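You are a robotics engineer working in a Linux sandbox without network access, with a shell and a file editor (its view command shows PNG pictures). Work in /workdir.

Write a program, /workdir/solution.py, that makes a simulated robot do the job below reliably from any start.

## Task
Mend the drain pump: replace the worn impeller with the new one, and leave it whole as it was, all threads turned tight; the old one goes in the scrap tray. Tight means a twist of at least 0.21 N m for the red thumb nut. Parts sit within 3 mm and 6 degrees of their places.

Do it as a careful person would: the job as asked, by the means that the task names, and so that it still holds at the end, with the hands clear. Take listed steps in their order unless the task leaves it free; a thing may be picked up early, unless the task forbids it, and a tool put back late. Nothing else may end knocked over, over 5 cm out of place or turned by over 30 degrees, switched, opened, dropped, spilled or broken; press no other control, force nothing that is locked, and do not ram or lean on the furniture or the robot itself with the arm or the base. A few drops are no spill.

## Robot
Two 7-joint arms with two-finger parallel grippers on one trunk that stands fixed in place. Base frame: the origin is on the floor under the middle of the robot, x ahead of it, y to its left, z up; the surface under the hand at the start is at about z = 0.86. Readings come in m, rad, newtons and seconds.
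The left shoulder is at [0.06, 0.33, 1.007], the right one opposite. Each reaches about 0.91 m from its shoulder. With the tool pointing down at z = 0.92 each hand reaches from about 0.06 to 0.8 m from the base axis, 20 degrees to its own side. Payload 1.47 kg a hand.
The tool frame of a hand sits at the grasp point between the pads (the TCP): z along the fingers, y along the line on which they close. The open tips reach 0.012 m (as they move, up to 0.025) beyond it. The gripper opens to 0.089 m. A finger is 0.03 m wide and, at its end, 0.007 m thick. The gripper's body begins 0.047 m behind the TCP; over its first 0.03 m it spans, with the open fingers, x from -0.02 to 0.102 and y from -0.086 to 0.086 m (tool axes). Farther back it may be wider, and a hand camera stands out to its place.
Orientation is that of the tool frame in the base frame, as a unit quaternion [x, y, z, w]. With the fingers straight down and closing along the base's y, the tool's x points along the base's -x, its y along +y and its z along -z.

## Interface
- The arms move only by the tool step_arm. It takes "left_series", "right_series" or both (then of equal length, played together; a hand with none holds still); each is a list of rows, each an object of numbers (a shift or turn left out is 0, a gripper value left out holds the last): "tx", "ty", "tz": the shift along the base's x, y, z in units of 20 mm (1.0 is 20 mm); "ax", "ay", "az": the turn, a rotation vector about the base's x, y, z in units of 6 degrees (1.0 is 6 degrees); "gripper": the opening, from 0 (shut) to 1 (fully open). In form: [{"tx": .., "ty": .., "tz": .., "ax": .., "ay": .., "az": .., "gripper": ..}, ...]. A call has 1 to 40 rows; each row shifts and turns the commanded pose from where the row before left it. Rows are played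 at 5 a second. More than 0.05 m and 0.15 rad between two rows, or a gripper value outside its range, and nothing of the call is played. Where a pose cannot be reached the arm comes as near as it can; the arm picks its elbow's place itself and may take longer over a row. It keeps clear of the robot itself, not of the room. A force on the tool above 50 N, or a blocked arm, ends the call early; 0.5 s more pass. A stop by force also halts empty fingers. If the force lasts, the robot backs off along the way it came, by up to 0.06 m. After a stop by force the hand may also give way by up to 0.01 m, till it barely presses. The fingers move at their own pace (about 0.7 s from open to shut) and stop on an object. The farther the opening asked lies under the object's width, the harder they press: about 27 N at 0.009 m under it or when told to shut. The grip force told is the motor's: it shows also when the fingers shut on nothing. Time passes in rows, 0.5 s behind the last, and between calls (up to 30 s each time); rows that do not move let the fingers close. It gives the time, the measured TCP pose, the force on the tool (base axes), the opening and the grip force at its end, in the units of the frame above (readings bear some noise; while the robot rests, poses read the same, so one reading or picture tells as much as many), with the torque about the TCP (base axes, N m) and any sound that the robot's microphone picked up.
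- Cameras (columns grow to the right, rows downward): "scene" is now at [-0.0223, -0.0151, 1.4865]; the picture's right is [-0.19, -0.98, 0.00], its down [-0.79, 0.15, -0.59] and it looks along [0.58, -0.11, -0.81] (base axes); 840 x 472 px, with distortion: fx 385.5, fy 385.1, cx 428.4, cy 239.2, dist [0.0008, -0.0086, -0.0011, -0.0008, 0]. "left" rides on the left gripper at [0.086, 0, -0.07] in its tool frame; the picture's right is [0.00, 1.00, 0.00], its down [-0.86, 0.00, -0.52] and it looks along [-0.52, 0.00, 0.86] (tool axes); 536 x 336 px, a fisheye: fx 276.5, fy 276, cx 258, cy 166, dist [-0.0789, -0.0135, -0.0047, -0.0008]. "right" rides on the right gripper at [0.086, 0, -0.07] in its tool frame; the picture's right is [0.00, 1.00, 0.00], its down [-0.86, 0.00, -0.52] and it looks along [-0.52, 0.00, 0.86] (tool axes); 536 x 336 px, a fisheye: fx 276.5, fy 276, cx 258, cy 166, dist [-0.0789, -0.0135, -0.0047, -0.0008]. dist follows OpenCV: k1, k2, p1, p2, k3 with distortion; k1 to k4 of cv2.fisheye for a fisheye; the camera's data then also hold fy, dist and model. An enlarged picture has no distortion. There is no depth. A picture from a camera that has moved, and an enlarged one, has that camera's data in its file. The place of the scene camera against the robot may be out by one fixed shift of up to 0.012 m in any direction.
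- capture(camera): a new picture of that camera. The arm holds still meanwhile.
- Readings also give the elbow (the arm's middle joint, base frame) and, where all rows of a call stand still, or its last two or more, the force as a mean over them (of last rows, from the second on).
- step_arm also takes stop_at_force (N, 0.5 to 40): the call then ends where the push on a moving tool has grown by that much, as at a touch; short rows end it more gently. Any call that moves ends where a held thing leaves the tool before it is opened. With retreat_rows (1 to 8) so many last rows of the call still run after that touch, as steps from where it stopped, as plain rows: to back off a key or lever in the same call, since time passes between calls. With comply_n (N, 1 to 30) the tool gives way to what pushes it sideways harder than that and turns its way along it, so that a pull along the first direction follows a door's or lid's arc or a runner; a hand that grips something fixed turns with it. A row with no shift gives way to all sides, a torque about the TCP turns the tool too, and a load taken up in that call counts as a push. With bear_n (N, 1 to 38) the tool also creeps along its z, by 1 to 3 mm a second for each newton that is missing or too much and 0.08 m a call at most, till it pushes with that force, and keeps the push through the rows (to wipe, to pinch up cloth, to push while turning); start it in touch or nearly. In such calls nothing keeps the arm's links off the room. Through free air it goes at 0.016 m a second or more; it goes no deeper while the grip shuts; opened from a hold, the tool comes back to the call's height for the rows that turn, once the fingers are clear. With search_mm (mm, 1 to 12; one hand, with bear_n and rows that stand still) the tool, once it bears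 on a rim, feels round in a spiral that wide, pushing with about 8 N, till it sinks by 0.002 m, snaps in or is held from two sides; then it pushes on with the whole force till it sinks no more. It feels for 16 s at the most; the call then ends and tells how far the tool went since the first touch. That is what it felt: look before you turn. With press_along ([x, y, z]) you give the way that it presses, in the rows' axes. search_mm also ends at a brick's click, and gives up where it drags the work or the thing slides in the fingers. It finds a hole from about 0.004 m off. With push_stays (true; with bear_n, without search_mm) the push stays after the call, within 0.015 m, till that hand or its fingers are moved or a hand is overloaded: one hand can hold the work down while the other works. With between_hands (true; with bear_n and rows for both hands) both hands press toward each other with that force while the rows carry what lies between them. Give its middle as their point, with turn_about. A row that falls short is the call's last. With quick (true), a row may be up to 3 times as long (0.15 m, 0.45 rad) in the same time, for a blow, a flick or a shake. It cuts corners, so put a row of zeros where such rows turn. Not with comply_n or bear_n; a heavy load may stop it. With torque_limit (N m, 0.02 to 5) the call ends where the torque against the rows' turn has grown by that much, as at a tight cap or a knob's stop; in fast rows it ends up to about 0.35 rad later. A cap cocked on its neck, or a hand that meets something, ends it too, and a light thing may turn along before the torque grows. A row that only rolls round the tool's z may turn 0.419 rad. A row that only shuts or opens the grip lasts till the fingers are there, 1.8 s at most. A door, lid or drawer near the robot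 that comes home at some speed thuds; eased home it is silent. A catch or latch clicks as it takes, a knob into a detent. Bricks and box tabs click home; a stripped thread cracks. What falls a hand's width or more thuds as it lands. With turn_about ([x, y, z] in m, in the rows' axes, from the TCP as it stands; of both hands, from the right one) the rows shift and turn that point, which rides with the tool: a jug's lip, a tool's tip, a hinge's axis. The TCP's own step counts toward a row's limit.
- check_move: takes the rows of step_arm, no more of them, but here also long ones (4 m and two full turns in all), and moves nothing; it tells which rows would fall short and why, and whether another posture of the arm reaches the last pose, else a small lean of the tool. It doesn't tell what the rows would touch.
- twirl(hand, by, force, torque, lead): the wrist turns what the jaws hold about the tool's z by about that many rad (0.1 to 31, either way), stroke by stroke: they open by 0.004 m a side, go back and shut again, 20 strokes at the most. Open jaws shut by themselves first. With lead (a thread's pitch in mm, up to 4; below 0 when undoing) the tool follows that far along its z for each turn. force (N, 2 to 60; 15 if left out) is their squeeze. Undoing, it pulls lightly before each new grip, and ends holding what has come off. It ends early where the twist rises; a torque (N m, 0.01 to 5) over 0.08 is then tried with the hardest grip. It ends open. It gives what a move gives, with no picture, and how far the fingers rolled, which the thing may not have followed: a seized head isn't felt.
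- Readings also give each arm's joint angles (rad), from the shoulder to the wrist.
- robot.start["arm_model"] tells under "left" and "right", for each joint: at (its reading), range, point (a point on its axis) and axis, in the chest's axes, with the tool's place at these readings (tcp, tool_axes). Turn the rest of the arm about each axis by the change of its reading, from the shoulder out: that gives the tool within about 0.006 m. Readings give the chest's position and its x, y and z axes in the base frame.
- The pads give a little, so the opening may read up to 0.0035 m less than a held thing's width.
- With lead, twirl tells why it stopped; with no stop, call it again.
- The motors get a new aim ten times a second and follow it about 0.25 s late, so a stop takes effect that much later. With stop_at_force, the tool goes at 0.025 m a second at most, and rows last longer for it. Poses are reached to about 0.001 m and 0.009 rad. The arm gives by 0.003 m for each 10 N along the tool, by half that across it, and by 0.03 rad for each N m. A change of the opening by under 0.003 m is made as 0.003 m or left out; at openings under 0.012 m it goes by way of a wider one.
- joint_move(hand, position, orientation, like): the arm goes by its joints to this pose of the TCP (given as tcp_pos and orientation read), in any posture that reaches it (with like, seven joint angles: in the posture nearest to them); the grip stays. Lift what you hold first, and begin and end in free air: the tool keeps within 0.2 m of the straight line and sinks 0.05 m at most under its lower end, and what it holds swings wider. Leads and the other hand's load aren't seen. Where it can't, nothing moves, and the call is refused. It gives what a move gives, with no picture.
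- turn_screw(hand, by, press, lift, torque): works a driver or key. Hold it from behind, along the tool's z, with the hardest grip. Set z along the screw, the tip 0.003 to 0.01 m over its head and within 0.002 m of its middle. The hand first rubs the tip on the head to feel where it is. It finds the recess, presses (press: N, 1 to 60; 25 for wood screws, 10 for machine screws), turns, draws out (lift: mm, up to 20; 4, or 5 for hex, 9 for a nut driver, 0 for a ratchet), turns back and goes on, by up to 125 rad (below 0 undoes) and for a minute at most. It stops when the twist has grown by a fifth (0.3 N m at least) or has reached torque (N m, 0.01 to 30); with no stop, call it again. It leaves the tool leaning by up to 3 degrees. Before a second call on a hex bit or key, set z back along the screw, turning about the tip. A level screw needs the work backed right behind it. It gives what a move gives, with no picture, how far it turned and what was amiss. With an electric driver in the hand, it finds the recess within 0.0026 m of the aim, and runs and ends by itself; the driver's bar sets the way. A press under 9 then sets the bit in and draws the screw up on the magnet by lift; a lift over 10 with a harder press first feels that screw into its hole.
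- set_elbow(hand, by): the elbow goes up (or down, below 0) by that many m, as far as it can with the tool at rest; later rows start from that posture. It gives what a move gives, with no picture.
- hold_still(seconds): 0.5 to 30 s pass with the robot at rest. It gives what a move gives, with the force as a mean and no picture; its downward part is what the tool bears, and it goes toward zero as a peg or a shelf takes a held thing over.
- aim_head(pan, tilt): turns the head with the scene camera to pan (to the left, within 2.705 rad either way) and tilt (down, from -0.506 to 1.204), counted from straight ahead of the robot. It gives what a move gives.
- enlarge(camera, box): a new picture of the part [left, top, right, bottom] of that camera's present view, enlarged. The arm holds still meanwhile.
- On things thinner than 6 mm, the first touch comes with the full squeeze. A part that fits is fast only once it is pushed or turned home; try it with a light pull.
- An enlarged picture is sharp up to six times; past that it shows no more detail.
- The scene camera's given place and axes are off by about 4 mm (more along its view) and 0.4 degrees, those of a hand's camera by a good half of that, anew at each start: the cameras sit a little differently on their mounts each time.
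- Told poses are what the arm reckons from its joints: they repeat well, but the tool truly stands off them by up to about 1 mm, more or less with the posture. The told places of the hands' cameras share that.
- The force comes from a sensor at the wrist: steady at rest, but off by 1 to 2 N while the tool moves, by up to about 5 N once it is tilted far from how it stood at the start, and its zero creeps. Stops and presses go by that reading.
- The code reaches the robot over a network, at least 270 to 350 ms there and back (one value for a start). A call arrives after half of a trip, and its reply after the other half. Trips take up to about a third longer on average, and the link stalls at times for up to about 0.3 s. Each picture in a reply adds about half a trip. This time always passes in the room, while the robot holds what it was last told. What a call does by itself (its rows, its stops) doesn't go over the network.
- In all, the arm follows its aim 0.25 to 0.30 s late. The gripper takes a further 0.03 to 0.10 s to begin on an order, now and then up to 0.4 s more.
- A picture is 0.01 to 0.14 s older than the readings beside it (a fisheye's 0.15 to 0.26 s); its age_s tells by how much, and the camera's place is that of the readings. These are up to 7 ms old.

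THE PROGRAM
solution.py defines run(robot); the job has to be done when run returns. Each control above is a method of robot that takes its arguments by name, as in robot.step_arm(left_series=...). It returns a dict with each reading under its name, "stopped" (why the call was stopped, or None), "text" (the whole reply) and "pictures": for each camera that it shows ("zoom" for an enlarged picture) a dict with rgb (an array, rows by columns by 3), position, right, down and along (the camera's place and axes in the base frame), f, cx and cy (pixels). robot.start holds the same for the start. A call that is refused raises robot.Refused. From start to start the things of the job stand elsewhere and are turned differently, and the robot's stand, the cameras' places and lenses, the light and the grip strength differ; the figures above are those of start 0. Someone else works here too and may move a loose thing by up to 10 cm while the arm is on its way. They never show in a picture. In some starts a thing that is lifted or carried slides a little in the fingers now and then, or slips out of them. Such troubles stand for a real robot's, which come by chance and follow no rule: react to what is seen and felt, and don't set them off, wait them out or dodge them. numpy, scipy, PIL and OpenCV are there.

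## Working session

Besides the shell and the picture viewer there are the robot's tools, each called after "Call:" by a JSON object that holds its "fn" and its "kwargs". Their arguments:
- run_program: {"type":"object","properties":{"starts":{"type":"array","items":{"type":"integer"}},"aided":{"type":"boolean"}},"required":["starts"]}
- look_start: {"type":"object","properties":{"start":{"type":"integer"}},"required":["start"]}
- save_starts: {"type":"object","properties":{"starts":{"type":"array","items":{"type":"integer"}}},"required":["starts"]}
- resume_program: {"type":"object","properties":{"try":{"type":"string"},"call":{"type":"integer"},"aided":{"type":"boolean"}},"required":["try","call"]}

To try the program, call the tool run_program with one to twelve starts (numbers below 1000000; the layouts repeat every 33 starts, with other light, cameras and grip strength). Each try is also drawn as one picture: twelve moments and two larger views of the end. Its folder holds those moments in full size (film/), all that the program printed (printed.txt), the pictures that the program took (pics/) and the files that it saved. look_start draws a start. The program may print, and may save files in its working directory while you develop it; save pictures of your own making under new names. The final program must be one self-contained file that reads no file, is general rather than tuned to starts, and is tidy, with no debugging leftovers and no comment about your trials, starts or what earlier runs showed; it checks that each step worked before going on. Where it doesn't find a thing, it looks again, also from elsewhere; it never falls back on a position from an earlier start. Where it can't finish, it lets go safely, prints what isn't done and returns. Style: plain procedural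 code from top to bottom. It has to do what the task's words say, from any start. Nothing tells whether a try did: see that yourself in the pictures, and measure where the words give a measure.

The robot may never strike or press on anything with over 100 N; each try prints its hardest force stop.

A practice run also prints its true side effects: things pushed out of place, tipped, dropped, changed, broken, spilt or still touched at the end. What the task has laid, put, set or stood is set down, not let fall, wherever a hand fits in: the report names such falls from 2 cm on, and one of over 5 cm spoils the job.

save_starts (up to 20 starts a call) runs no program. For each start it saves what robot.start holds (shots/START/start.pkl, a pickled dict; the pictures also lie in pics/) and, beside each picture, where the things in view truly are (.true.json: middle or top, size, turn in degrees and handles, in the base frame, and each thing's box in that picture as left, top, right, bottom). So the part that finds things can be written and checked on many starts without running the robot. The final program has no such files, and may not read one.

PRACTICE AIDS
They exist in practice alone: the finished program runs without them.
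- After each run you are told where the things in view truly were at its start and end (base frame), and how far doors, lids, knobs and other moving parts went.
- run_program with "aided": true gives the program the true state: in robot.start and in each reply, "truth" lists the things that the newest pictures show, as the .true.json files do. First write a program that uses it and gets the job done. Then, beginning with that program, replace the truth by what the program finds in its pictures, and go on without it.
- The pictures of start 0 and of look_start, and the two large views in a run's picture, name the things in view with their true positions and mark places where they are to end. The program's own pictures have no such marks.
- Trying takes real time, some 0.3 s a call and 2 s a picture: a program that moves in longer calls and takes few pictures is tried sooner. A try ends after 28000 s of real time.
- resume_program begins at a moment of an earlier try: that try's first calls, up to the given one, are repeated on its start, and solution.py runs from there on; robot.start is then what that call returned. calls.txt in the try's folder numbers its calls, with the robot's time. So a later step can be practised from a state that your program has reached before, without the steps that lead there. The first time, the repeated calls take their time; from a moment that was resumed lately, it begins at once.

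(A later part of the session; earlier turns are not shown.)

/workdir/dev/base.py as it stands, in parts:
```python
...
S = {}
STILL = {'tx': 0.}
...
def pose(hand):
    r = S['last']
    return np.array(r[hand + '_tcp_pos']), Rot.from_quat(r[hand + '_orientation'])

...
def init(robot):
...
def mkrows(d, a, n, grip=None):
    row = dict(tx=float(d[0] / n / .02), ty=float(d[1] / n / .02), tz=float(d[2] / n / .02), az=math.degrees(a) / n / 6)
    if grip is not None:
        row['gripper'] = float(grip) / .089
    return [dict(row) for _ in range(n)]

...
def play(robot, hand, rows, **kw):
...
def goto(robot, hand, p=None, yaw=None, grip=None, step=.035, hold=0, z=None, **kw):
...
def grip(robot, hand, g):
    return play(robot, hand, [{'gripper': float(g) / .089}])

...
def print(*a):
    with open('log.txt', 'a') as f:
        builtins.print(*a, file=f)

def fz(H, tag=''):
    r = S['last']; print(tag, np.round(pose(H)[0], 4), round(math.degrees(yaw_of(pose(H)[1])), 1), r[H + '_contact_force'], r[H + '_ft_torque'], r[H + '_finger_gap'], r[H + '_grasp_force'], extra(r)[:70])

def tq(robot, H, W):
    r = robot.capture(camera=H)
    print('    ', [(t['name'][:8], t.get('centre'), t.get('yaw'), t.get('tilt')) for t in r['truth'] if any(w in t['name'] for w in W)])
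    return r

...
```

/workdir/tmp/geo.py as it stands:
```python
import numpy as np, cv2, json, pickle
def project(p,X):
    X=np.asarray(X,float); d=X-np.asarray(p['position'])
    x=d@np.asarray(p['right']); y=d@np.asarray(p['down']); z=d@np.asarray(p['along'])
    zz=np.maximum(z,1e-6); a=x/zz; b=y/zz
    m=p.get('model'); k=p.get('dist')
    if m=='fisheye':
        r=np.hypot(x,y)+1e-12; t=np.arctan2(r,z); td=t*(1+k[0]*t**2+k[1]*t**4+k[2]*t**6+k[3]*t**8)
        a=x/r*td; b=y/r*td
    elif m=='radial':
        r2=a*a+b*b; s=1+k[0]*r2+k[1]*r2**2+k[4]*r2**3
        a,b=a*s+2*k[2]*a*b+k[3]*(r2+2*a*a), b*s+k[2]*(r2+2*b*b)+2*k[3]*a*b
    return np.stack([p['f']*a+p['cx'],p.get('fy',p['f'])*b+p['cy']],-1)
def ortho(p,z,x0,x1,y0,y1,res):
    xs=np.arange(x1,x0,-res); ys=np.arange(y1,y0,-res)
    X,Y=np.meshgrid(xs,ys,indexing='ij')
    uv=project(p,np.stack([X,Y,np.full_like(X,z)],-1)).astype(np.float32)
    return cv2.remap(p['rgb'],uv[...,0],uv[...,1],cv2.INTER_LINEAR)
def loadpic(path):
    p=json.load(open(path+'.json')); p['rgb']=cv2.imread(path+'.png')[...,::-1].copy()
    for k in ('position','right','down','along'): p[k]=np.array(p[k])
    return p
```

```bash
cd /workdir; R=$(ls -d runs/* | tail -1); cut -c1-230 $R/log.txt; tail -1 $R/calls.txt
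```

```text
screw [ 0.3975 -0.2309  1.0207] 136.3 [3.6, 0.4, -0.2] [-0.11, 0.01, 0.02] 0.0277 21.8 
     [('drain pu', [0.386, -0.179, 0.934], -78.0, 0), ('pump cov', [0.375, -0.181, 0.976], -78.0, 0), ('red thum', [0.25, -0.118, 0.868], 28.0, 0), ('red thum', [0.397, -0.231, 1.0], -81.0, 0)]
screw [ 0.3974 -0.2309  1.0205] 136.6 [2.3, 0.4, -0.5] [-0.18, -0.01, 0.01] 0.0281 26.6 
screw [ 0.3975 -0.2309  1.0207] 136.3 [2.7, -1.0, -0.5] [-0.11, 0.01, 0.03] 0.0281 27.4 
screw [ 0.3974 -0.2307  1.0208] 136.6 [3.0, -0.3, -0.5] [0.01, -0.04, 0.02] 0.0281 27.4 
     [('drain pu', [0.386, -0.179, 0.934], -78.0, 0), ('pump cov', [0.375, -0.181, 0.976], -78.0, 0), ('red thum', [0.25, -0.118, 0.868], 28.0, 0), ('red thum', [0.397, -0.231, 0.998], 19.0, 0)]
screw [ 0.3975 -0.231   1.0208] 136.3 [3.8, 0.2, -0.5] [-0.1, 0.02, 0.02] 0.0277 27.4 
screw [ 0.3972 -0.2304  1.0209] 136.6 [3.1, 0.2, -0.4] [-0.06, -0.07, 0.01] 0.0277 27.3 
screw [ 0.3971 -0.2309  1.021 ] 136.5 [2.7, -0.2, -0.5] [0.0, -0.07, 0.02] 0.0271 22.9 
     [('drain pu', [0.386, -0.179, 0.934], -78.0, 0), ('pump cov', [0.375, -0.181, 0.976], -78.0, 0), ('red thum', [0.25, -0.118, 0.868], 28.0, 0), ('red thum', [0.397, -0.231, 0.997], 120.0, 0)]
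screw [ 0.3977 -0.2309  1.0207] 136.2 [1.8, -2.4, -1.0] [-0.03, -0.08, 0.02] 0.0271 21.7 
screw [ 0.3975 -0.2312  1.021 ] 136.3 [2.0, -2.1, -0.3] [-0.03, -0.12, 0.02] 0.0277 27.6 
screw [ 0.3973 -0.2308  1.0206] 136.3 [3.3, 0.8, -0.5] [-0.12, 0.01, 0.03] 0.0277 27.5 
     [('drain pu', [0.386, -0.179, 0.934], -78.0, 0), ('pump cov', [0.375, -0.181, 0.976], -78.0, 0), ('red thum', [0.25, -0.118, 0.868], 28.0, 0), ('red thum', [0.397, -0.231, 0.995], -142.0, 0)]
screw [ 0.3968 -0.2302  1.0209] -87.9 [-0.4, 0.1, -0.4] [-0.1, -0.03, -0.14] 0.0271 26.8 stopped in row 6 (right hand): the torque grew by the amount asked; th
     [('drain pu', [0.386, -0.179, 0.934], -78.0, 0), ('pump cov', [0.375, -0.182, 0.977], -78.0, 1), ('red thum', [0.25, -0.118, 0.868], 28.0, 0), ('red thum', [0.397, -0.231, 0.995], 138.0, 0)]
hard [ 0.3969 -0.2302  1.0209] -87.7 [-0.4, 0.0, -0.2] [-0.1, -0.04, -0.07] 0.0271 26.2 
tw [ 0.3969 -0.2302  1.0209] -89.7 [0.6, 0.6, -0.7] [-0.13, 0.08, 0.08] 0.0271 26.3 
tw [ 0.3969 -0.2302  1.0209] -92.1 [0.1, 0.1, -0.4] [-0.03, 0.0, 0.14] 0.0271 25.6 
tw [ 0.3969 -0.2302  1.0209] -94.2 [0.2, 0.1, -0.2] [-0.02, 0.02, 0.17] 0.0271 25.5 
     [('drain pu', [0.386, -0.179, 0.934], -78.0, 0), ('red thum', [0.25, -0.118, 0.868], 28.0, 0), ('red thum', [0.397, -0.231, 0.995], 132.0, 0)]
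tw [ 0.3969 -0.2301  1.0209] -96.5 [-0.1, 0.5, -0.1] [-0.08, -0.07, 0.17] 0.0271 26.3 
tw [ 0.3969 -0.2301  1.0209] -98.9 [-0.4, 0.7, -0.2] [-0.11, -0.13, 0.19] 0.0271 25.8 
tw [ 0.3969 -0.2301  1.0208] -101.1 [-0.1, 0.8, -0.1] [-0.14, -0.07, 0.2] 0.0271 26.2 
     [('drain pu', [0.386, -0.179, 0.934], -78.0, 0), ('red thum', [0.25, -0.118, 0.868], 28.0, 0), ('red thum', [0.397, -0.231, 0.995], 125.0, 0)]
tw [ 0.397  -0.2302  1.021 ] -103.4 [1.4, 0.3, -0.3] [-0.08, 0.0, 0.12] 0.0271 25.9 
tw [ 0.397  -0.2302  1.021 ] -105.7 [0.9, 0.3, -0.3] [-0.08, -0.09, 0.12] 0.0271 26.3 
tw [ 0.397  -0.2302  1.021 ] -108.1 [0.8, 0.1, -0.4] [-0.06, -0.01, 0.11] 0.0271 26.1 
     [('drain pu', [0.386, -0.179, 0.934], -78.0, 0), ('red thum', [0.25, -0.118, 0.868], 28.0, 0), ('red thum', [0.397, -0.231, 0.995], 119.0, 0)]
tw [ 0.397  -0.2302  1.021 ] -110.4 [-0.5, 0.9, -0.3] [-0.18, -0.13, 0.21] 0.0271 25.7 
tw [ 0.397  -0.2302  1.021 ] -112.6 [0.0, -0.1, -0.5] [0.02, 0.04, 0.14] 0.0271 26.4 
tw [ 0.397  -0.2302  1.021 ] -114.7 [-0.4, 0.2, -0.2] [-0.02, 0.02, 0.13] 0.0271 26.3 
     [('drain pu', [0.386, -0.179, 0.934], -78.0, 0), ('red thum', [0.25, -0.118, 0.868], 28.0, 0), ('red thum', [0.397, -0.231, 0.995], 112.0, 0)]
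tw [ 0.3971 -0.2302  1.021 ] -117.1 [-1.0, 1.0, -0.1] [-0.09, -0.09, 0.21] 0.0271 26.0 
tw [ 0.3971 -0.2302  1.021 ] -119.5 [0.1, 0.6, -0.4] [-0.19, -0.06, 0.2] 0.0271 26.0 
     [('drain pu', [0.386, -0.179, 0.934], -78.0, 0), ('pump cov', [0.375, -0.182, 0.977], -78.0, 2), ('red thum', [0.25, -0.118, 0.868], 28.0, 0), ('red thum', [0.397, -0.231, 0.995], 108.0, 0)]
325 709.6 s capture
```

```bash
cd /workdir && cat > dev/e1.py <<'E'
def run(robot):
    init(robot)
    H = 'right'
    W = ('nut', 'motor', 'cover')
    play(robot, H, mkrows([0, 0, 0], 1.3, 5)); fz(H, 'loosen')
    grip(robot, H, .04); goto(robot, H, z=1.07); tq(robot, H, W)
    goto(robot, H, [.25, -.1185, 1.07], -.3, grip=.045); goto(robot, H, z=.888, step=.02); grip(robot, H, .02)
    goto(robot, H, z=1.06); goto(robot, H, [.3745, -.127, 1.06]); goto(robot, H, z=1.039, step=.005)
    r = play(robot, H, [STILL] * 3, bear_n=5, search_mm=3); fz(H, 'seek')
    xy = pose(H)[0][:2]
    for i in range(13):
        play(robot, H, mkrows([0, 0, -.0006], -3.9, 10), torque_limit=.07); fz(H, 'screw')
        if S['last']['stopped']: break
        play(robot, H, [{'gripper': .43}, STILL] + mkrows([0, 0, -.0006], 3.9, 10) + [{'gripper': .22}, STILL])
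    tq(robot, H, W)
    def tighten(lim):
        play(robot, H, [{'gripper': 0}, STILL]); fz(H, 'hard')
        for i in range(22):
            play(robot, H, mkrows([0, 0, 0], -.05, 1) + [STILL] * 2); fz(H, 'tw')
            if S['last'][H + '_ft_torque'][2] > lim: break
        tq(robot, H, W)
    grip(robot, H, .04); goto(robot, H, z=1.07)
    goto(robot, H, [.397, -.2305, 1.07], -.5); goto(robot, H, z=1.016, step=.01); grip(robot, H, .02)
    play(robot, H, mkrows([0, 0, 0], -2., 20), torque_limit=.07); fz(H, 'snug')
    tighten(.3)
    grip(robot, H, .04); goto(robot, H, z=1.07)
    goto(robot, H, [xy[0], xy[1], 1.07], -.5); goto(robot, H, z=1.016, step=.01); grip(robot, H, .02)
    tighten(.55)
E
cat dev/base.py dev/e1.py > solution.py
```

```text
(no output)
```

Call:
{"fn": "resume_program", "kwargs": {"try": "runs/014_start4", "call": 325, "aided": true}}

```text
start 4: the program ran to its end; ended at 875 s after 78 calls; force stops 0; side effects: drain nut0 is still touched; picture: runs/015_start4/film.png
truly, at the start (base frame, m): drain pump motor middle [0.386, -0.179, 0.934], turned -77.0 degrees; new impeller middle [0.308, 0.022, 0.877], turned 84.0 degrees; pump cover middle [0.375, -0.181, 0.976], turned -77.0 degrees; red thumb nut middle [0.374, -0.127, 0.995], turned -77.0 degrees; red thumb nut middle [0.397, -0.231, 0.995], turned -77.0 degrees; drain scrap top [0.435, 0.06, 0.864], turned 90.0 degrees; scrap tray middle [0.435, 0.06, 0.866], turned 90.0 degrees; spares dish middle [0.308, 0.022, 0.866], turned 84.0 degrees; silver bangle middle [0.55, 0.09, 0.864], turned 90.0 degrees; button back middle [0.529, -0.021, 0.862], turned 90.0 degrees; button back middle [0.518, -0.066, 0.862], turned 90.0 degrees; folded glasses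 middle [0.55, 0.23, 0.881], turned -100.0 degrees; cloth button shell middle [0.588, -0.002, 0.862], turned 90.0 degrees; cloth button shell middle [0.572, -0.048, 0.862], turned 90.0 degrees; button press ram middle [0.73, -0.12, 1.123], slid to -0.0 (shut 0.0, open 0.092); button back middle [0.547, -0.099, 0.862], turned 90.0 degrees
truly, at the end (base frame, m): drain pump motor middle [0.385, -0.177, 0.934], turned -76.0 degrees; pump cover middle [0.375, -0.18, 0.977], turned -76.0 degrees; red thumb nut middle [0.373, -0.125, 0.998], turned -170.0 degrees; red thumb nut middle [0.398, -0.228, 0.995], turned 123.0 degrees; worn impeller middle [0.435, 0.061, 0.877], turned -34.0 degrees; drain scrap top [0.435, 0.06, 0.864], turned 90.0 degrees; button back middle [0.526, -0.156, 0.862], turned 90.0 degrees; button back middle [0.518, -0.066, 0.862], turned 90.0 degrees; spares dish middle [0.308, 0.022, 0.866], turned 84.0 degrees; button back middle [0.547, -0.099, 0.862], turned 90.0 degrees; button back middle [0.529, -0.021, 0.862], turned 90.0 degrees; scrap tray middle [0.435, 0.06, 0.866], turned 90.0 degrees; cloth button shell middle [0.581, -0.133, 0.862], turned 90.0 degrees; cloth button shell middle [0.572, -0.048, 0.862], turned 90.0 degrees; cloth button shell middle [0.606, -0.081, 0.862], turned 90.0 degrees; cloth button shell middle [0.588, -0.002, 0.862], turned 90.0 degrees
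truly, parts that move: button press ram slides from 0 (shut) to 92 (open) mm: -0 at the start, -0 to -0 on the way, -0 at the end; ironing press dial turns from 0 (shut) to 150 (open) degrees: 0 at the start, 0 to 0 on the way, 0 at the end
```

```bash
cd /workdir; R=$(ls -d runs/* | tail -1); cut -c1-200 $R/log.txt; tail -1 $R/calls.txt
```

```text
loosen [ 0.3966 -0.2304  1.0209] -45.1 [-0.4, 0.5, -0.6] [-0.1, -0.04, -0.04] 0.0271 25.9 
     [('drain pu', [0.386, -0.179, 0.934], -78.0, 0), ('pump cov', [0.375, -0.182, 0.977], -78.0, 1), ('red thum', [0.25, -0.118, 0.868], 28.0, 0), ('red thum', [0.397, -0.231, 0.995], 178.0, 0)]
seek [ 0.3731 -0.1253  1.0214] -17.7 [-7.0, -2.9, 5.1] [-0.1, 0.05, -0.04] 0.0271 22.2 the right tool went since the first touch: [-0.0007, 0.0013, -0.0001]
screw [ 0.3736 -0.1254  1.0207] 118.8 [-6.9, -2.8, 5.1] [-0.07, 0.01, 0.02] 0.0271 22.0 
screw [ 0.3728 -0.1227  1.0165] 118.9 [-7.2, 3.6, 1.6] [0.0, -0.03, 0.01] 0.0281 27.8 
screw [ 0.3733 -0.1232  1.0146] 118.7 [-6.4, 1.9, 0.5] [0.03, -0.02, 0.0] 0.0271 22.4 
screw [ 0.3728 -0.1238  1.0129] 154.5 [-0.3, 0.6, -0.5] [-0.1, 0.07, -0.05] 0.0277 24.7 stopped in row 10 (right hand): the torque grew by the amount asked; t
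     [('drain pu', [0.386, -0.176, 0.934], -77.0, 0), ('pump cov', [0.376, -0.179, 0.976], -77.0, 1), ('red thum', [0.374, -0.125, 0.999], -110.0, 0), ('red thum', [0.399, -0.228, 0.995], -180.0, 0)]
snug [ 0.3988 -0.2285  1.0161] -40.9 [-0.2, 1.2, -0.6] [-0.08, -0.05, -0.02] 0.0281 24.9 stopped in row 3 (right hand): the torque grew by the amount asked; th
hard [ 0.3988 -0.2285  1.0161] -40.9 [0.0, 0.8, -0.2] [-0.11, 0.0, -0.01] 0.0281 25.2 
tw [ 0.3988 -0.2285  1.0161] -43.5 [-0.4, 0.5, -0.2] [-0.06, -0.07, 0.06] 0.0281 24.9 
tw [ 0.3987 -0.2285  1.0161] -46.5 [-0.2, 0.1, -0.3] [-0.04, -0.01, 0.06] 0.0281 24.2 
tw [ 0.3987 -0.2285  1.0161] -49.4 [0.0, 0.6, -0.4] [-0.09, -0.01, 0.07] 0.0281 24.9 
tw [ 0.3987 -0.2285  1.016 ] -52.0 [-0.4, -0.1, -0.4] [-0.01, -0.07, 0.07] 0.0281 24.1 
tw [ 0.3986 -0.2285  1.016 ] -55.0 [-0.4, 0.4, -0.2] [-0.08, -0.08, 0.08] 0.0281 24.6 
tw [ 0.3986 -0.2285  1.016 ] -57.5 [-0.6, 0.7, -0.2] [-0.11, -0.09, 0.07] 0.0281 24.6 
tw [ 0.3985 -0.2285  1.016 ] -60.5 [-0.5, 0.7, -0.4] [-0.12, -0.1, 0.09] 0.0281 25.3 
tw [ 0.3985 -0.2285  1.016 ] -63.6 [0.1, 0.3, -0.1] [-0.09, -0.02, 0.11] 0.0281 25.0 
tw [ 0.3986 -0.2286  1.016 ] -66.3 [-0.4, 0.2, -0.2] [-0.05, -0.11, 0.11] 0.0281 24.7 
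tw [ 0.3985 -0.2286  1.016 ] -69.4 [-0.2, 0.6, -0.6] [-0.09, 0.03, 0.1] 0.0281 24.6 
tw [ 0.3985 -0.2286  1.016 ] -71.8 [-0.2, 0.4, -0.2] [-0.09, -0.07, 0.13] 0.0281 25.2 
tw [ 0.3985 -0.2284  1.016 ] -74.8 [-0.3, 0.7, -0.1] [-0.14, 0.09, 0.14] 0.0281 25.0 
tw [ 0.3985 -0.2285  1.0159] -77.8 [-0.8, -0.2, 0.5] [-0.02, -0.09, 0.12] 0.0281 25.0 
tw [ 0.3985 -0.2285  1.0159] -80.5 [0.4, 0.9, -0.3] [-0.09, -0.04, 0.13] 0.0281 25.0 
tw [ 0.3985 -0.2282  1.0159] -83.5 [0.8, 1.6, -0.1] [-0.11, 0.1, 0.12] 0.0277 24.6 
tw [ 0.3985 -0.2283  1.0159] -86.5 [-0.8, 0.8, -0.1] [-0.12, -0.13, 0.09] 0.0277 23.2 
tw [ 0.3985 -0.2285  1.0159] -89.4 [-0.9, -0.4, 0.0] [-0.04, -0.02, 0.03] 0.0271 24.0 
tw [ 0.3984 -0.2284  1.0158] -91.9 [1.0, 1.2, -0.4] [-0.17, -0.03, 0.13] 0.0271 23.3 
tw [ 0.3984 -0.2281  1.0158] -94.6 [0.5, 1.9, -0.4] [-0.17, 0.07, 0.16] 0.0271 23.5 
tw [ 0.3985 -0.2281  1.0158] -97.4 [0.7, 0.6, -0.3] [-0.11, 0.1, 0.16] 0.0267 22.8 
tw [ 0.3984 -0.2281  1.0158] -100.6 [-0.9, 0.5, -0.2] [-0.13, -0.13, 0.18] 0.0271 22.6 
tw [ 0.3984 -0.2281  1.0158] -103.5 [-0.2, 0.4, -0.2] [-0.08, -0.03, 0.18] 0.0271 22.9 
     [('drain pu', [0.386, -0.177, 0.934], -77.0, 0), ('pump cov', [0.376, -0.18, 0.977], -77.0, 2), ('red thum', [0.374, -0.125, 0.999], -110.0, 0), ('red thum', [0.398, -0.228, 0.995], 122.0, 0)]
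hard [ 0.3728 -0.1243  1.0165] -28.4 [1.0, 3.9, 0.0] [-0.16, 0.0, -0.02] 0.0277 27.4 
tw [ 0.3728 -0.1243  1.0165] -31.2 [0.8, 3.4, -0.1] [-0.04, -0.02, 0.01] 0.0277 28.2 
tw [ 0.3728 -0.1243  1.0165] -34.1 [0.4, 4.4, -0.1] [-0.16, -0.07, 0.02] 0.0277 27.7 
tw [ 0.3728 -0.1242  1.0165] -36.8 [0.9, 3.7, -0.1] [-0.1, -0.02, 0.02] 0.0277 27.4 
tw [ 0.3729 -0.1241  1.0165] -39.9 [0.8, 3.7, -0.2] [-0.15, -0.06, 0.02] 0.0277 27.8 
tw [ 0.3729 -0.1241  1.0165] -42.7 [1.1, 4.0, -0.2] [-0.16, 0.01, 0.02] 0.0277 27.3 
tw [ 0.3729 -0.1241  1.0165] -45.5 [0.8, 3.6, -0.1] [-0.07, -0.01, 0.02] 0.0277 27.3 
tw [ 0.373  -0.124   1.0164] -48.3 [1.3, 4.0, -0.3] [-0.13, 0.06, 0.02] 0.0277 27.8 
tw [ 0.3729 -0.124   1.0164] -51.3 [1.3, 5.6, -0.7] [-0.07, 0.01, 0.0] 0.0277 27.4 
tw [ 0.3727 -0.124   1.0164] -53.9 [2.3, 6.9, -0.1] [-0.11, 0.08, 0.02] 0.0277 28.3 
tw [ 0.3725 -0.1239  1.0164] -56.8 [1.5, 6.7, -0.4] [-0.12, 0.03, 0.01] 0.0277 27.5 
tw [ 0.3725 -0.1239  1.0164] -59.7 [1.8, 6.6, -0.2] [-0.15, 0.05, 0.01] 0.0277 27.3 
tw [ 0.3724 -0.1239  1.0164] -62.5 [1.9, 6.4, -0.2] [-0.12, 0.04, 0.02] 0.0277 27.7 
tw [ 0.3724 -0.1239  1.0164] -65.6 [2.2, 6.2, 0.0] [-0.07, 0.05, 0.02] 0.0277 27.3 
tw [ 0.3724 -0.1239  1.0164] -68.3 [2.5, 6.7, -0.6] [-0.14, 0.2, -0.01] 0.0277 27.9 
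tw [ 0.3724 -0.1239  1.0164] -71.3 [2.1, 6.1, -0.4] [-0.1, 0.03, 0.01] 0.0277 26.9 
tw [ 0.3724 -0.1239  1.0163] -74.2 [2.8, 6.1, 0.0] [-0.09, 0.11, 0.01] 0.0277 27.4 
tw [ 0.3724 -0.1239  1.0164] -76.9 [1.6, 6.4, -0.6] [-0.11, -0.03, 0.01] 0.0277 26.9 
tw [ 0.3725 -0.124   1.0164] -79.6 [2.0, 6.3, -0.2] [-0.1, 0.01, 0.01] 0.0277 27.2 
tw [ 0.3725 -0.124   1.0164] -82.9 [2.3, 6.0, -0.7] [-0.03, 0.09, -0.02] 0.0271 27.3 
tw [ 0.3725 -0.1241  1.0164] -85.7 [0.6, 3.4, -0.5] [-0.08, 0.02, -0.03] 0.0271 27.8 
tw [ 0.3726 -0.1241  1.0164] -88.5 [1.2, 3.9, -0.8] [-0.03, 0.24, 0.02] 0.0271 26.3 
tw [ 0.3726 -0.1241  1.0164] -91.3 [1.7, 4.6, -0.5] [-0.07, 0.3, -0.03] 0.0271 26.9 
     [('drain pu', [0.385, -0.177, 0.934], -76.0, 0), ('pump cov', [0.375, -0.18, 0.977], -76.0, 2), ('red thum', [0.373, -0.125, 0.998], -170.0, 0), ('red thum', [0.398, -0.228, 0.995], 123.0, 0)]
403 874.5 s capture
```

```bash
cd /workdir && cat tmp/geo.py > /dev/null; for f in runs/004_start4/pics/004_zoom runs/004_start4/pics/008_zoom runs/009_start4/pics/159_zoom; do cat $f.json; python3 -c "import cv2;print(cv2.imread('$f.png').shape)"; done; cat runs/004_start4/pics/003_right.json
cat >> dev/base.py <<'E'

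def project(p,X):
    X=np.asarray(X,float); d=X-np.asarray(p['position'])
    x=d@np.asarray(p['right']); y=d@np.asarray(p['down']); z=d@np.asarray(p['along'])
    zz=np.maximum(z,1e-6); a=x/zz; b=y/zz
    m=p.get('model'); k=p.get('dist')
    if m=='fisheye':
        r=np.hypot(x,y)+1e-12; t=np.arctan2(r,z); td=t*(1+k[0]*t**2+k[1]*t**4+k[2]*t**6+k[3]*t**8)
        a=x/r*td; b=y/r*td
    return np.stack([p['f']*a+p['cx'],p.get('fy',p['f'])*b+p['cy']],-1)

def zoom_at(robot, H, X, size):
    p, R = pose(H)
    c = dict(robot.start['pictures'].get(H) or S['lens' + H])
    c.update(position=p + R.apply([.086, 0, -.07]), right=R.apply([0, 1, 0]), down=R.apply([-.857, 0, -.516]), along=R.apply([-.516, 0, .857]))
    u, v = project(c, X)
    h = c['f'] * size / 2 / np.linalg.norm(np.array(X) - c['position'])
    box = [int(max(0, u - h)), int(max(0, v - h)), int(min(536, u + h)), int(min(336, v + h))]
    r = robot.enlarge(camera=H, box=box)
    print('zoom', box, r['text'])
    return r['pictures']['zoom']
E
cat > dev/e1.py <<'E'
def run(robot):
    init(robot)
    H = 'right'
    goto(robot, 'left', [.3, .45, 1.15])
    c = np.array([.386, -.179])
    N = [[.374, -.127, 1.0], [.397, -.231, 1.0]]
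    for yaw, back, side, z in ((0, 0, 0, 1.07), (-.8, .03, .02, 1.06), (-1.6, 0, -.03, 1.08), (-2.4, .05, 0, 1.06), (-3.1, 0, .0, 1.07), (-3.1, .06, .03, 1.12)):
        f = np.array([math.cos(yaw), math.sin(yaw)]); l = np.array([-f[1], f[0]])
        xy = c + back * f + side * l
        goto(robot, H, [xy[0], xy[1], z], yaw, hold=1)
        zoom_at(robot, H, [c[0], c[1], .995], .15)
        zoom_at(robot, H, [c[0], c[1], 1.01], .05)
        zoom_at(robot, H, N[0], .05)
        zoom_at(robot, H, N[1], .05)
    robot.enlarge(camera=H, box=[100, 100, 400, 200])
    robot.enlarge(camera=H, box=[0, 0, 536, 336])
E
cat dev/base.py dev/e1.py > solution.py
```

```text
{"position": [0.3006, -0.1796, 1.1512], "right": [-0.0022, 1.0, 0.0001], "down": [0.8554, 0.0018, 0.518], "along": [0.518, 0.0011, -0.8555], "f": 461.8, "cx": 250.2, "cy": 258.7, "age_s": 0.218}(536, 536, 3)
{"position": [0.312, -0.2303, 1.1209], "right": [0.0055, 1.0, -0.0009], "down": [0.8552, -0.0042, 0.5184], "along": [0.5184, -0.0036, -0.8552], "f": 1172.7, "cx": 258.3, "cy": 158.6, "age_s": 0.221}(536, 536, 3)
{"position": [0.2197, 0.1943, 1.0714], "right": [0.2948, 0.9556, -0.0018], "down": [0.8182, -0.2514, 0.5169], "along": [0.4935, -0.1539, -0.8561], "f": 540.3, "cx": 262.6, "cy": 282.5, "age_s": 0.217}(536, 536, 3)
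{"position": [0.3007, -0.1795, 1.1511], "right": [-0.0021, 1.0, -0.0], "down": [0.8554, 0.0019, 0.518], "along": [0.518, 0.001, -0.8555], "f": 276.5, "cx": 258.0, "cy": 166.0, "fy": 276.0, "dist": [-0.0789, -0.0135, -0.0047, -0.0008], "model": "fisheye", "age_s": 0.217}
```

Call:
{"fn": "run_program", "kwargs": {"starts": [4]}}

```text
start 4: the program ran to its end; ended at 31 s after 33 calls; force stops 0; side effects: none; picture: runs/016_start4/film.png
truly, at the start (base frame, m): drain pump motor middle [0.386, -0.179, 0.934], turned -77.0 degrees; new impeller middle [0.308, 0.022, 0.877], turned 84.0 degrees; pump cover middle [0.375, -0.181, 0.976], turned -77.0 degrees; red thumb nut middle [0.374, -0.127, 0.995], turned -77.0 degrees; red thumb nut middle [0.397, -0.231, 0.995], turned -77.0 degrees; drain scrap top [0.435, 0.06, 0.864], turned 90.0 degrees; scrap tray middle [0.435, 0.06, 0.866], turned 90.0 degrees; spares dish middle [0.308, 0.022, 0.866], turned 84.0 degrees; silver bangle middle [0.55, 0.09, 0.864], turned 90.0 degrees; button back middle [0.529, -0.021, 0.862], turned 90.0 degrees; button back middle [0.518, -0.066, 0.862], turned 90.0 degrees; folded glasses middle [0.55, 0.23, 0.881], turned -100.0 degrees; cloth button shell middle [0.588, -0.002, 0.862], turned 90.0 degrees; cloth button shell middle [0.572, -0.048, 0.862], turned 90.0 degrees; button press ram middle [0.73, -0.12, 1.123], slid to -0.0 (shut 0.0, open 0.092); button back middle [0.547, -0.099, 0.862], turned 90.0 degrees
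truly, at the end (base frame, m): drain pump motor middle [0.386, -0.179, 0.934], turned -77.0 degrees; new impeller middle [0.308, 0.022, 0.877], turned 84.0 degrees; pump cover middle [0.375, -0.181, 0.976], turned -77.0 degrees; red thumb nut middle [0.374, -0.127, 0.995], turned -77.0 degrees; red thumb nut middle [0.397, -0.231, 0.995], turned -77.0 degrees; drain scrap top [0.435, 0.06, 0.864], turned 90.0 degrees; ironing press dial middle [0.469, 0.56, 0.893], turned to 0.0 degrees (shut 0.0, open 150.0); button back middle [0.526, -0.156, 0.862], turned 90.0 degrees; spares dish middle [0.308, 0.022, 0.866], turned 84.0 degrees; button back middle [0.518, -0.066, 0.862], turned 90.0 degrees; button back middle [0.547, -0.099, 0.862], turned 90.0 degrees; empty bobbin middle [0.59, -0.25, 0.866], turned 90.0 degrees; cloth button shell middle [0.581, -0.133, 0.862], turned 90.0 degrees; empty bobbin middle [0.59, -0.285, 0.866], turned 90.0 degrees; button back middle [0.529, -0.021, 0.862], turned 90.0 degrees; empty bobbin middle [0.59, -0.32, 0.866], turned 90.0 degrees
truly, parts that move: button press ram slides from 0 (shut) to 92 (open) mm: -0 at the start, -0 to -0 on the way, -0 at the end; ironing press dial turns from 0 (shut) to 150 (open) degrees: 0 at the start, 0 to 0 on the way, 0 at the end
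```

```bash
cd /workdir; R=$(ls -d runs/* | tail -1); echo $R; head -4 $R/log.txt; for f in $(ls $R/pics/*zoom.png | tail -3); do cat ${f%png}json; python3 -c "import cv2;print(cv2.imread('$f').shape)"; done; python3 - <<E
import cv2,glob,numpy as np
fs=sorted(glob.glob('$R/pics/*zoom.png'))
ims=[cv2.resize(cv2.imread(f),(336,336)) for f in fs[:12]]
cv2.imwrite('tmp/a.png',np.vstack([np.hstack(ims[i:i+4]) for i in (0,4,8)]))
E
```

```text
runs/016_start4
zoom [133, 42, 379, 287] 1.79 times; it has an f, cx and cy of its own
zoom [212, 134, 300, 222] 5.93 times; it has an f, cx and cy of its own
zoom [302, 110, 385, 193] 5.47 times; it has an f, cx and cy of its own
zoom [136, 144, 214, 222] 5.88 times; it has an f, cx and cy of its own
{"position": [0.4116, -0.2078, 1.1908], "right": [0.0424, -0.9991, 0.0022], "down": [-0.854, -0.0352, 0.5191], "along": [-0.5186, -0.0239, -0.8547], "f": 1440.7, "cx": 64.6, "cy": 1015.7, "age_s": 0.215}(536, 536, 3)
{"position": [0.4116, -0.2078, 1.1908], "right": [0.0424, -0.9991, 0.0022], "down": [-0.854, -0.0351, 0.5191], "along": [-0.5186, -0.0239, -0.8547], "f": 416.0, "cx": 286.9, "cy": 297.7, "age_s": 0.2}(536, 536, 3)
{"position": [0.4116, -0.2078, 1.1908], "right": [0.0424, -0.9991, 0.0022], "down": [-0.854, -0.0351, 0.5191], "along": [-0.5186, -0.0239, -0.8547], "f": 125.0, "cx": 267.8, "cy": 267.8, "age_s": 0.218}(536, 536, 3)
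```

View /workdir/tmp/a.png

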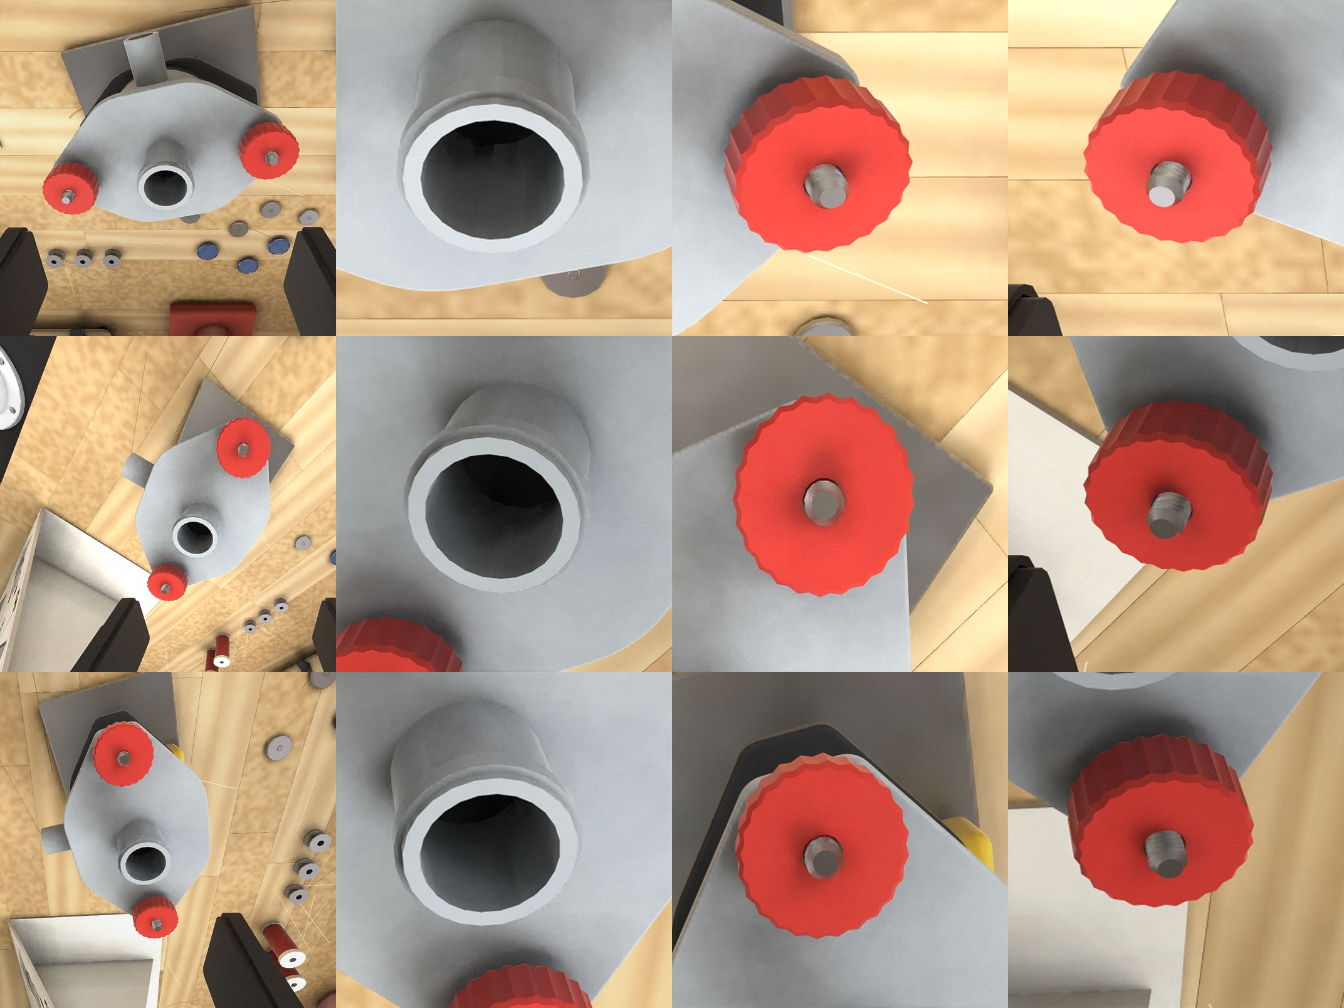

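```bash
cd /workdir && cat > dev/cal0.py <<'E'
import sys; sys.path.insert(0,'/workdir/tmp')
from geo import *
import glob
from scipy.spatial.transform import Rotation as Rot
from scipy.optimize import least_squares
def corr(p,c):
    A=np.array([p['right'],p['down'],p['along']]).T
    U,_,V=np.linalg.svd(A); A=U@V
    B=A@Rot.from_rotvec(c[3:6]).as_matrix()
    q=dict(p); q.update(position=p['position']+A@c[:3],right=B[:,0],down=B[:,1],along=B[:,2]); return q
def ringpts(c,r,n=90):
    a=np.arange(n)*2*np.pi/n; d=np.stack([np.cos(a),np.sin(a),0*a],1); return np.array(c)+r*d,d
def edges(p,img,P,D,w):
    t=np.linspace(-w,w,81)
    uv=project(p,P[:,None]+t[None,:,None]*D[:,None]).astype(np.float32)
    prof=cv2.remap(img,uv[...,0],uv[...,1],cv2.INTER_LINEAR,borderMode=cv2.BORDER_REPLICATE)
    g=cv2.GaussianBlur(-np.gradient(prof,axis=1),(9,1),1.5)
    i=g.argmax(1); k=np.arange(len(P))
    return uv[k,i],g[k,i]
def back(p,uv,z):
    d=np.outer((uv[:,0]-p['cx'])/p['f'],p['right'])+np.outer((uv[:,1]-p['cy'])/p['f'],p['down'])+p['along']
    return p['position']+d*((z-p['position'][2])/d[:,2])[:,None]
if __name__=='__main__':
    fs=sorted(glob.glob('/workdir/runs/016_start4/pics/*zoom.png'))[:24]
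    pics=[loadpic(f[:-4]) for f in fs]
    x=np.array([0,0,0,0,0,0,.386,-.179,.374,-.127,.397,-.231,.009,.0136,1.003])
    for it,w in enumerate((.005,.003,.0015,.001)):
        obs=[]
        for i,p in enumerate(pics):
            k=i%4
            if k==0: continue
            q=corr(p,x); im=p['rgb'].astype(np.float32)
            c=x[4+2*k:6+2*k]
            if k==1: P,D=ringpts([*c,1.014],x[12]); img=-im.mean(2)
            else:
                P,D=ringpts([*c,x[14]],x[13],360); img=im[...,0]-im[...,1]
                m=D@(P.mean(0)-q['position'])>0.005; P,D=P[m],D[m]
            if len(P)==0: continue
            uv,g=edges(q,img,P,D,w); obs.append((i,k,uv))
        def res(x):
            out=[]
            for i,k,uv in obs:
                X=back(corr(pics[i],x),uv,1.014 if k==1 else x[14])
                out.append((np.linalg.norm(X[:,:2]-x[4+2*k:6+2*k],axis=1)-x[12 if k==1 else 13])*1000)
            return out
        s=least_squares(lambda x:np.concatenate(res(x)),x,loss='soft_l1',f_scale=.3,x_scale=1e-3); x=s.x
        print(np.round(x*1000,2),np.std(s.fun))
    print('stud dist',np.linalg.norm(x[8:10]-x[10:12]),'mid',(x[8:10]+x[10:12])/2,'yaw',np.degrees(np.arctan2(*(x[10:12]-x[8:10])[::-1])))
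    for (i,k,uv),r in zip(obs,res(x)): print(i,k,len(r),np.round([r.mean(),r.std()],3),end='; ')
    np.save('/workdir/tmp/cal4.npy',x)
E
python3 dev/cal0.py
```

```text
[ 2.38000e+00 -1.35000e+00  3.76000e+00  3.90000e+00 -2.19000e+00
  8.30000e-01  3.85550e+02 -1.78780e+02  3.73910e+02 -1.27040e+02
  3.97270e+02 -2.30570e+02  1.03800e+01  1.39800e+01  1.00191e+03] 0.2864311028977099
[ 2.45000e+00 -1.38000e+00  3.76000e+00  3.78000e+00 -2.55000e+00
  6.80000e-01  3.85560e+02 -1.78780e+02  3.73910e+02 -1.27040e+02
  3.97280e+02 -2.30590e+02  1.03900e+01  1.39500e+01  1.00194e+03] 0.1787820827091891
[ 2.46000e+00 -1.37000e+00  3.76000e+00  3.78000e+00 -2.60000e+00
  6.90000e-01  3.85550e+02 -1.78780e+02  3.73910e+02 -1.27030e+02
  3.97280e+02 -2.30590e+02  1.03900e+01  1.39600e+01  1.00195e+03] 0.17834570285240758
[ 2.46000e+00 -1.38000e+00  3.76000e+00  3.74000e+00 -2.63000e+00
  6.60000e-01  3.85560e+02 -1.78780e+02  3.73910e+02 -1.27030e+02
  3.97280e+02 -2.30590e+02  1.03900e+01  1.39600e+01  1.00195e+03] 0.17858663719828147
stud dist 0.10616093472902093 mid [ 0.38559751 -0.17881096] yaw -77.28087612654856
1 1 90 [0.011 0.064]; 2 2 173 [0.006 0.179]; 3 3 175 [-0.057  0.166]; 5 1 90 [-0.009  0.075]; 6 2 120 [0.126 0.168]; 7 3 175 [0.012 0.17 ]; 9 1 90 [0.014 0.126]; 10 2 164 [-0.034  0.18 ]; 11 3 176 [0.133 0.221]; 13 1 90 [0.009 0.097]; 14 2 168 [0.08  0.167]; 15 3 173 [-0.14   0.184]; 17 1 90 [-0.015  0.1  ]; 18 2 175 [-0.036  0.176]; 19 3 173 [-0.008  0.17 ]; 21 1 90 [-0.01   0.153]; 22 2 173 [-0.013  0.19 ]; 23 3 157 [-0.014  0.167]; 
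```

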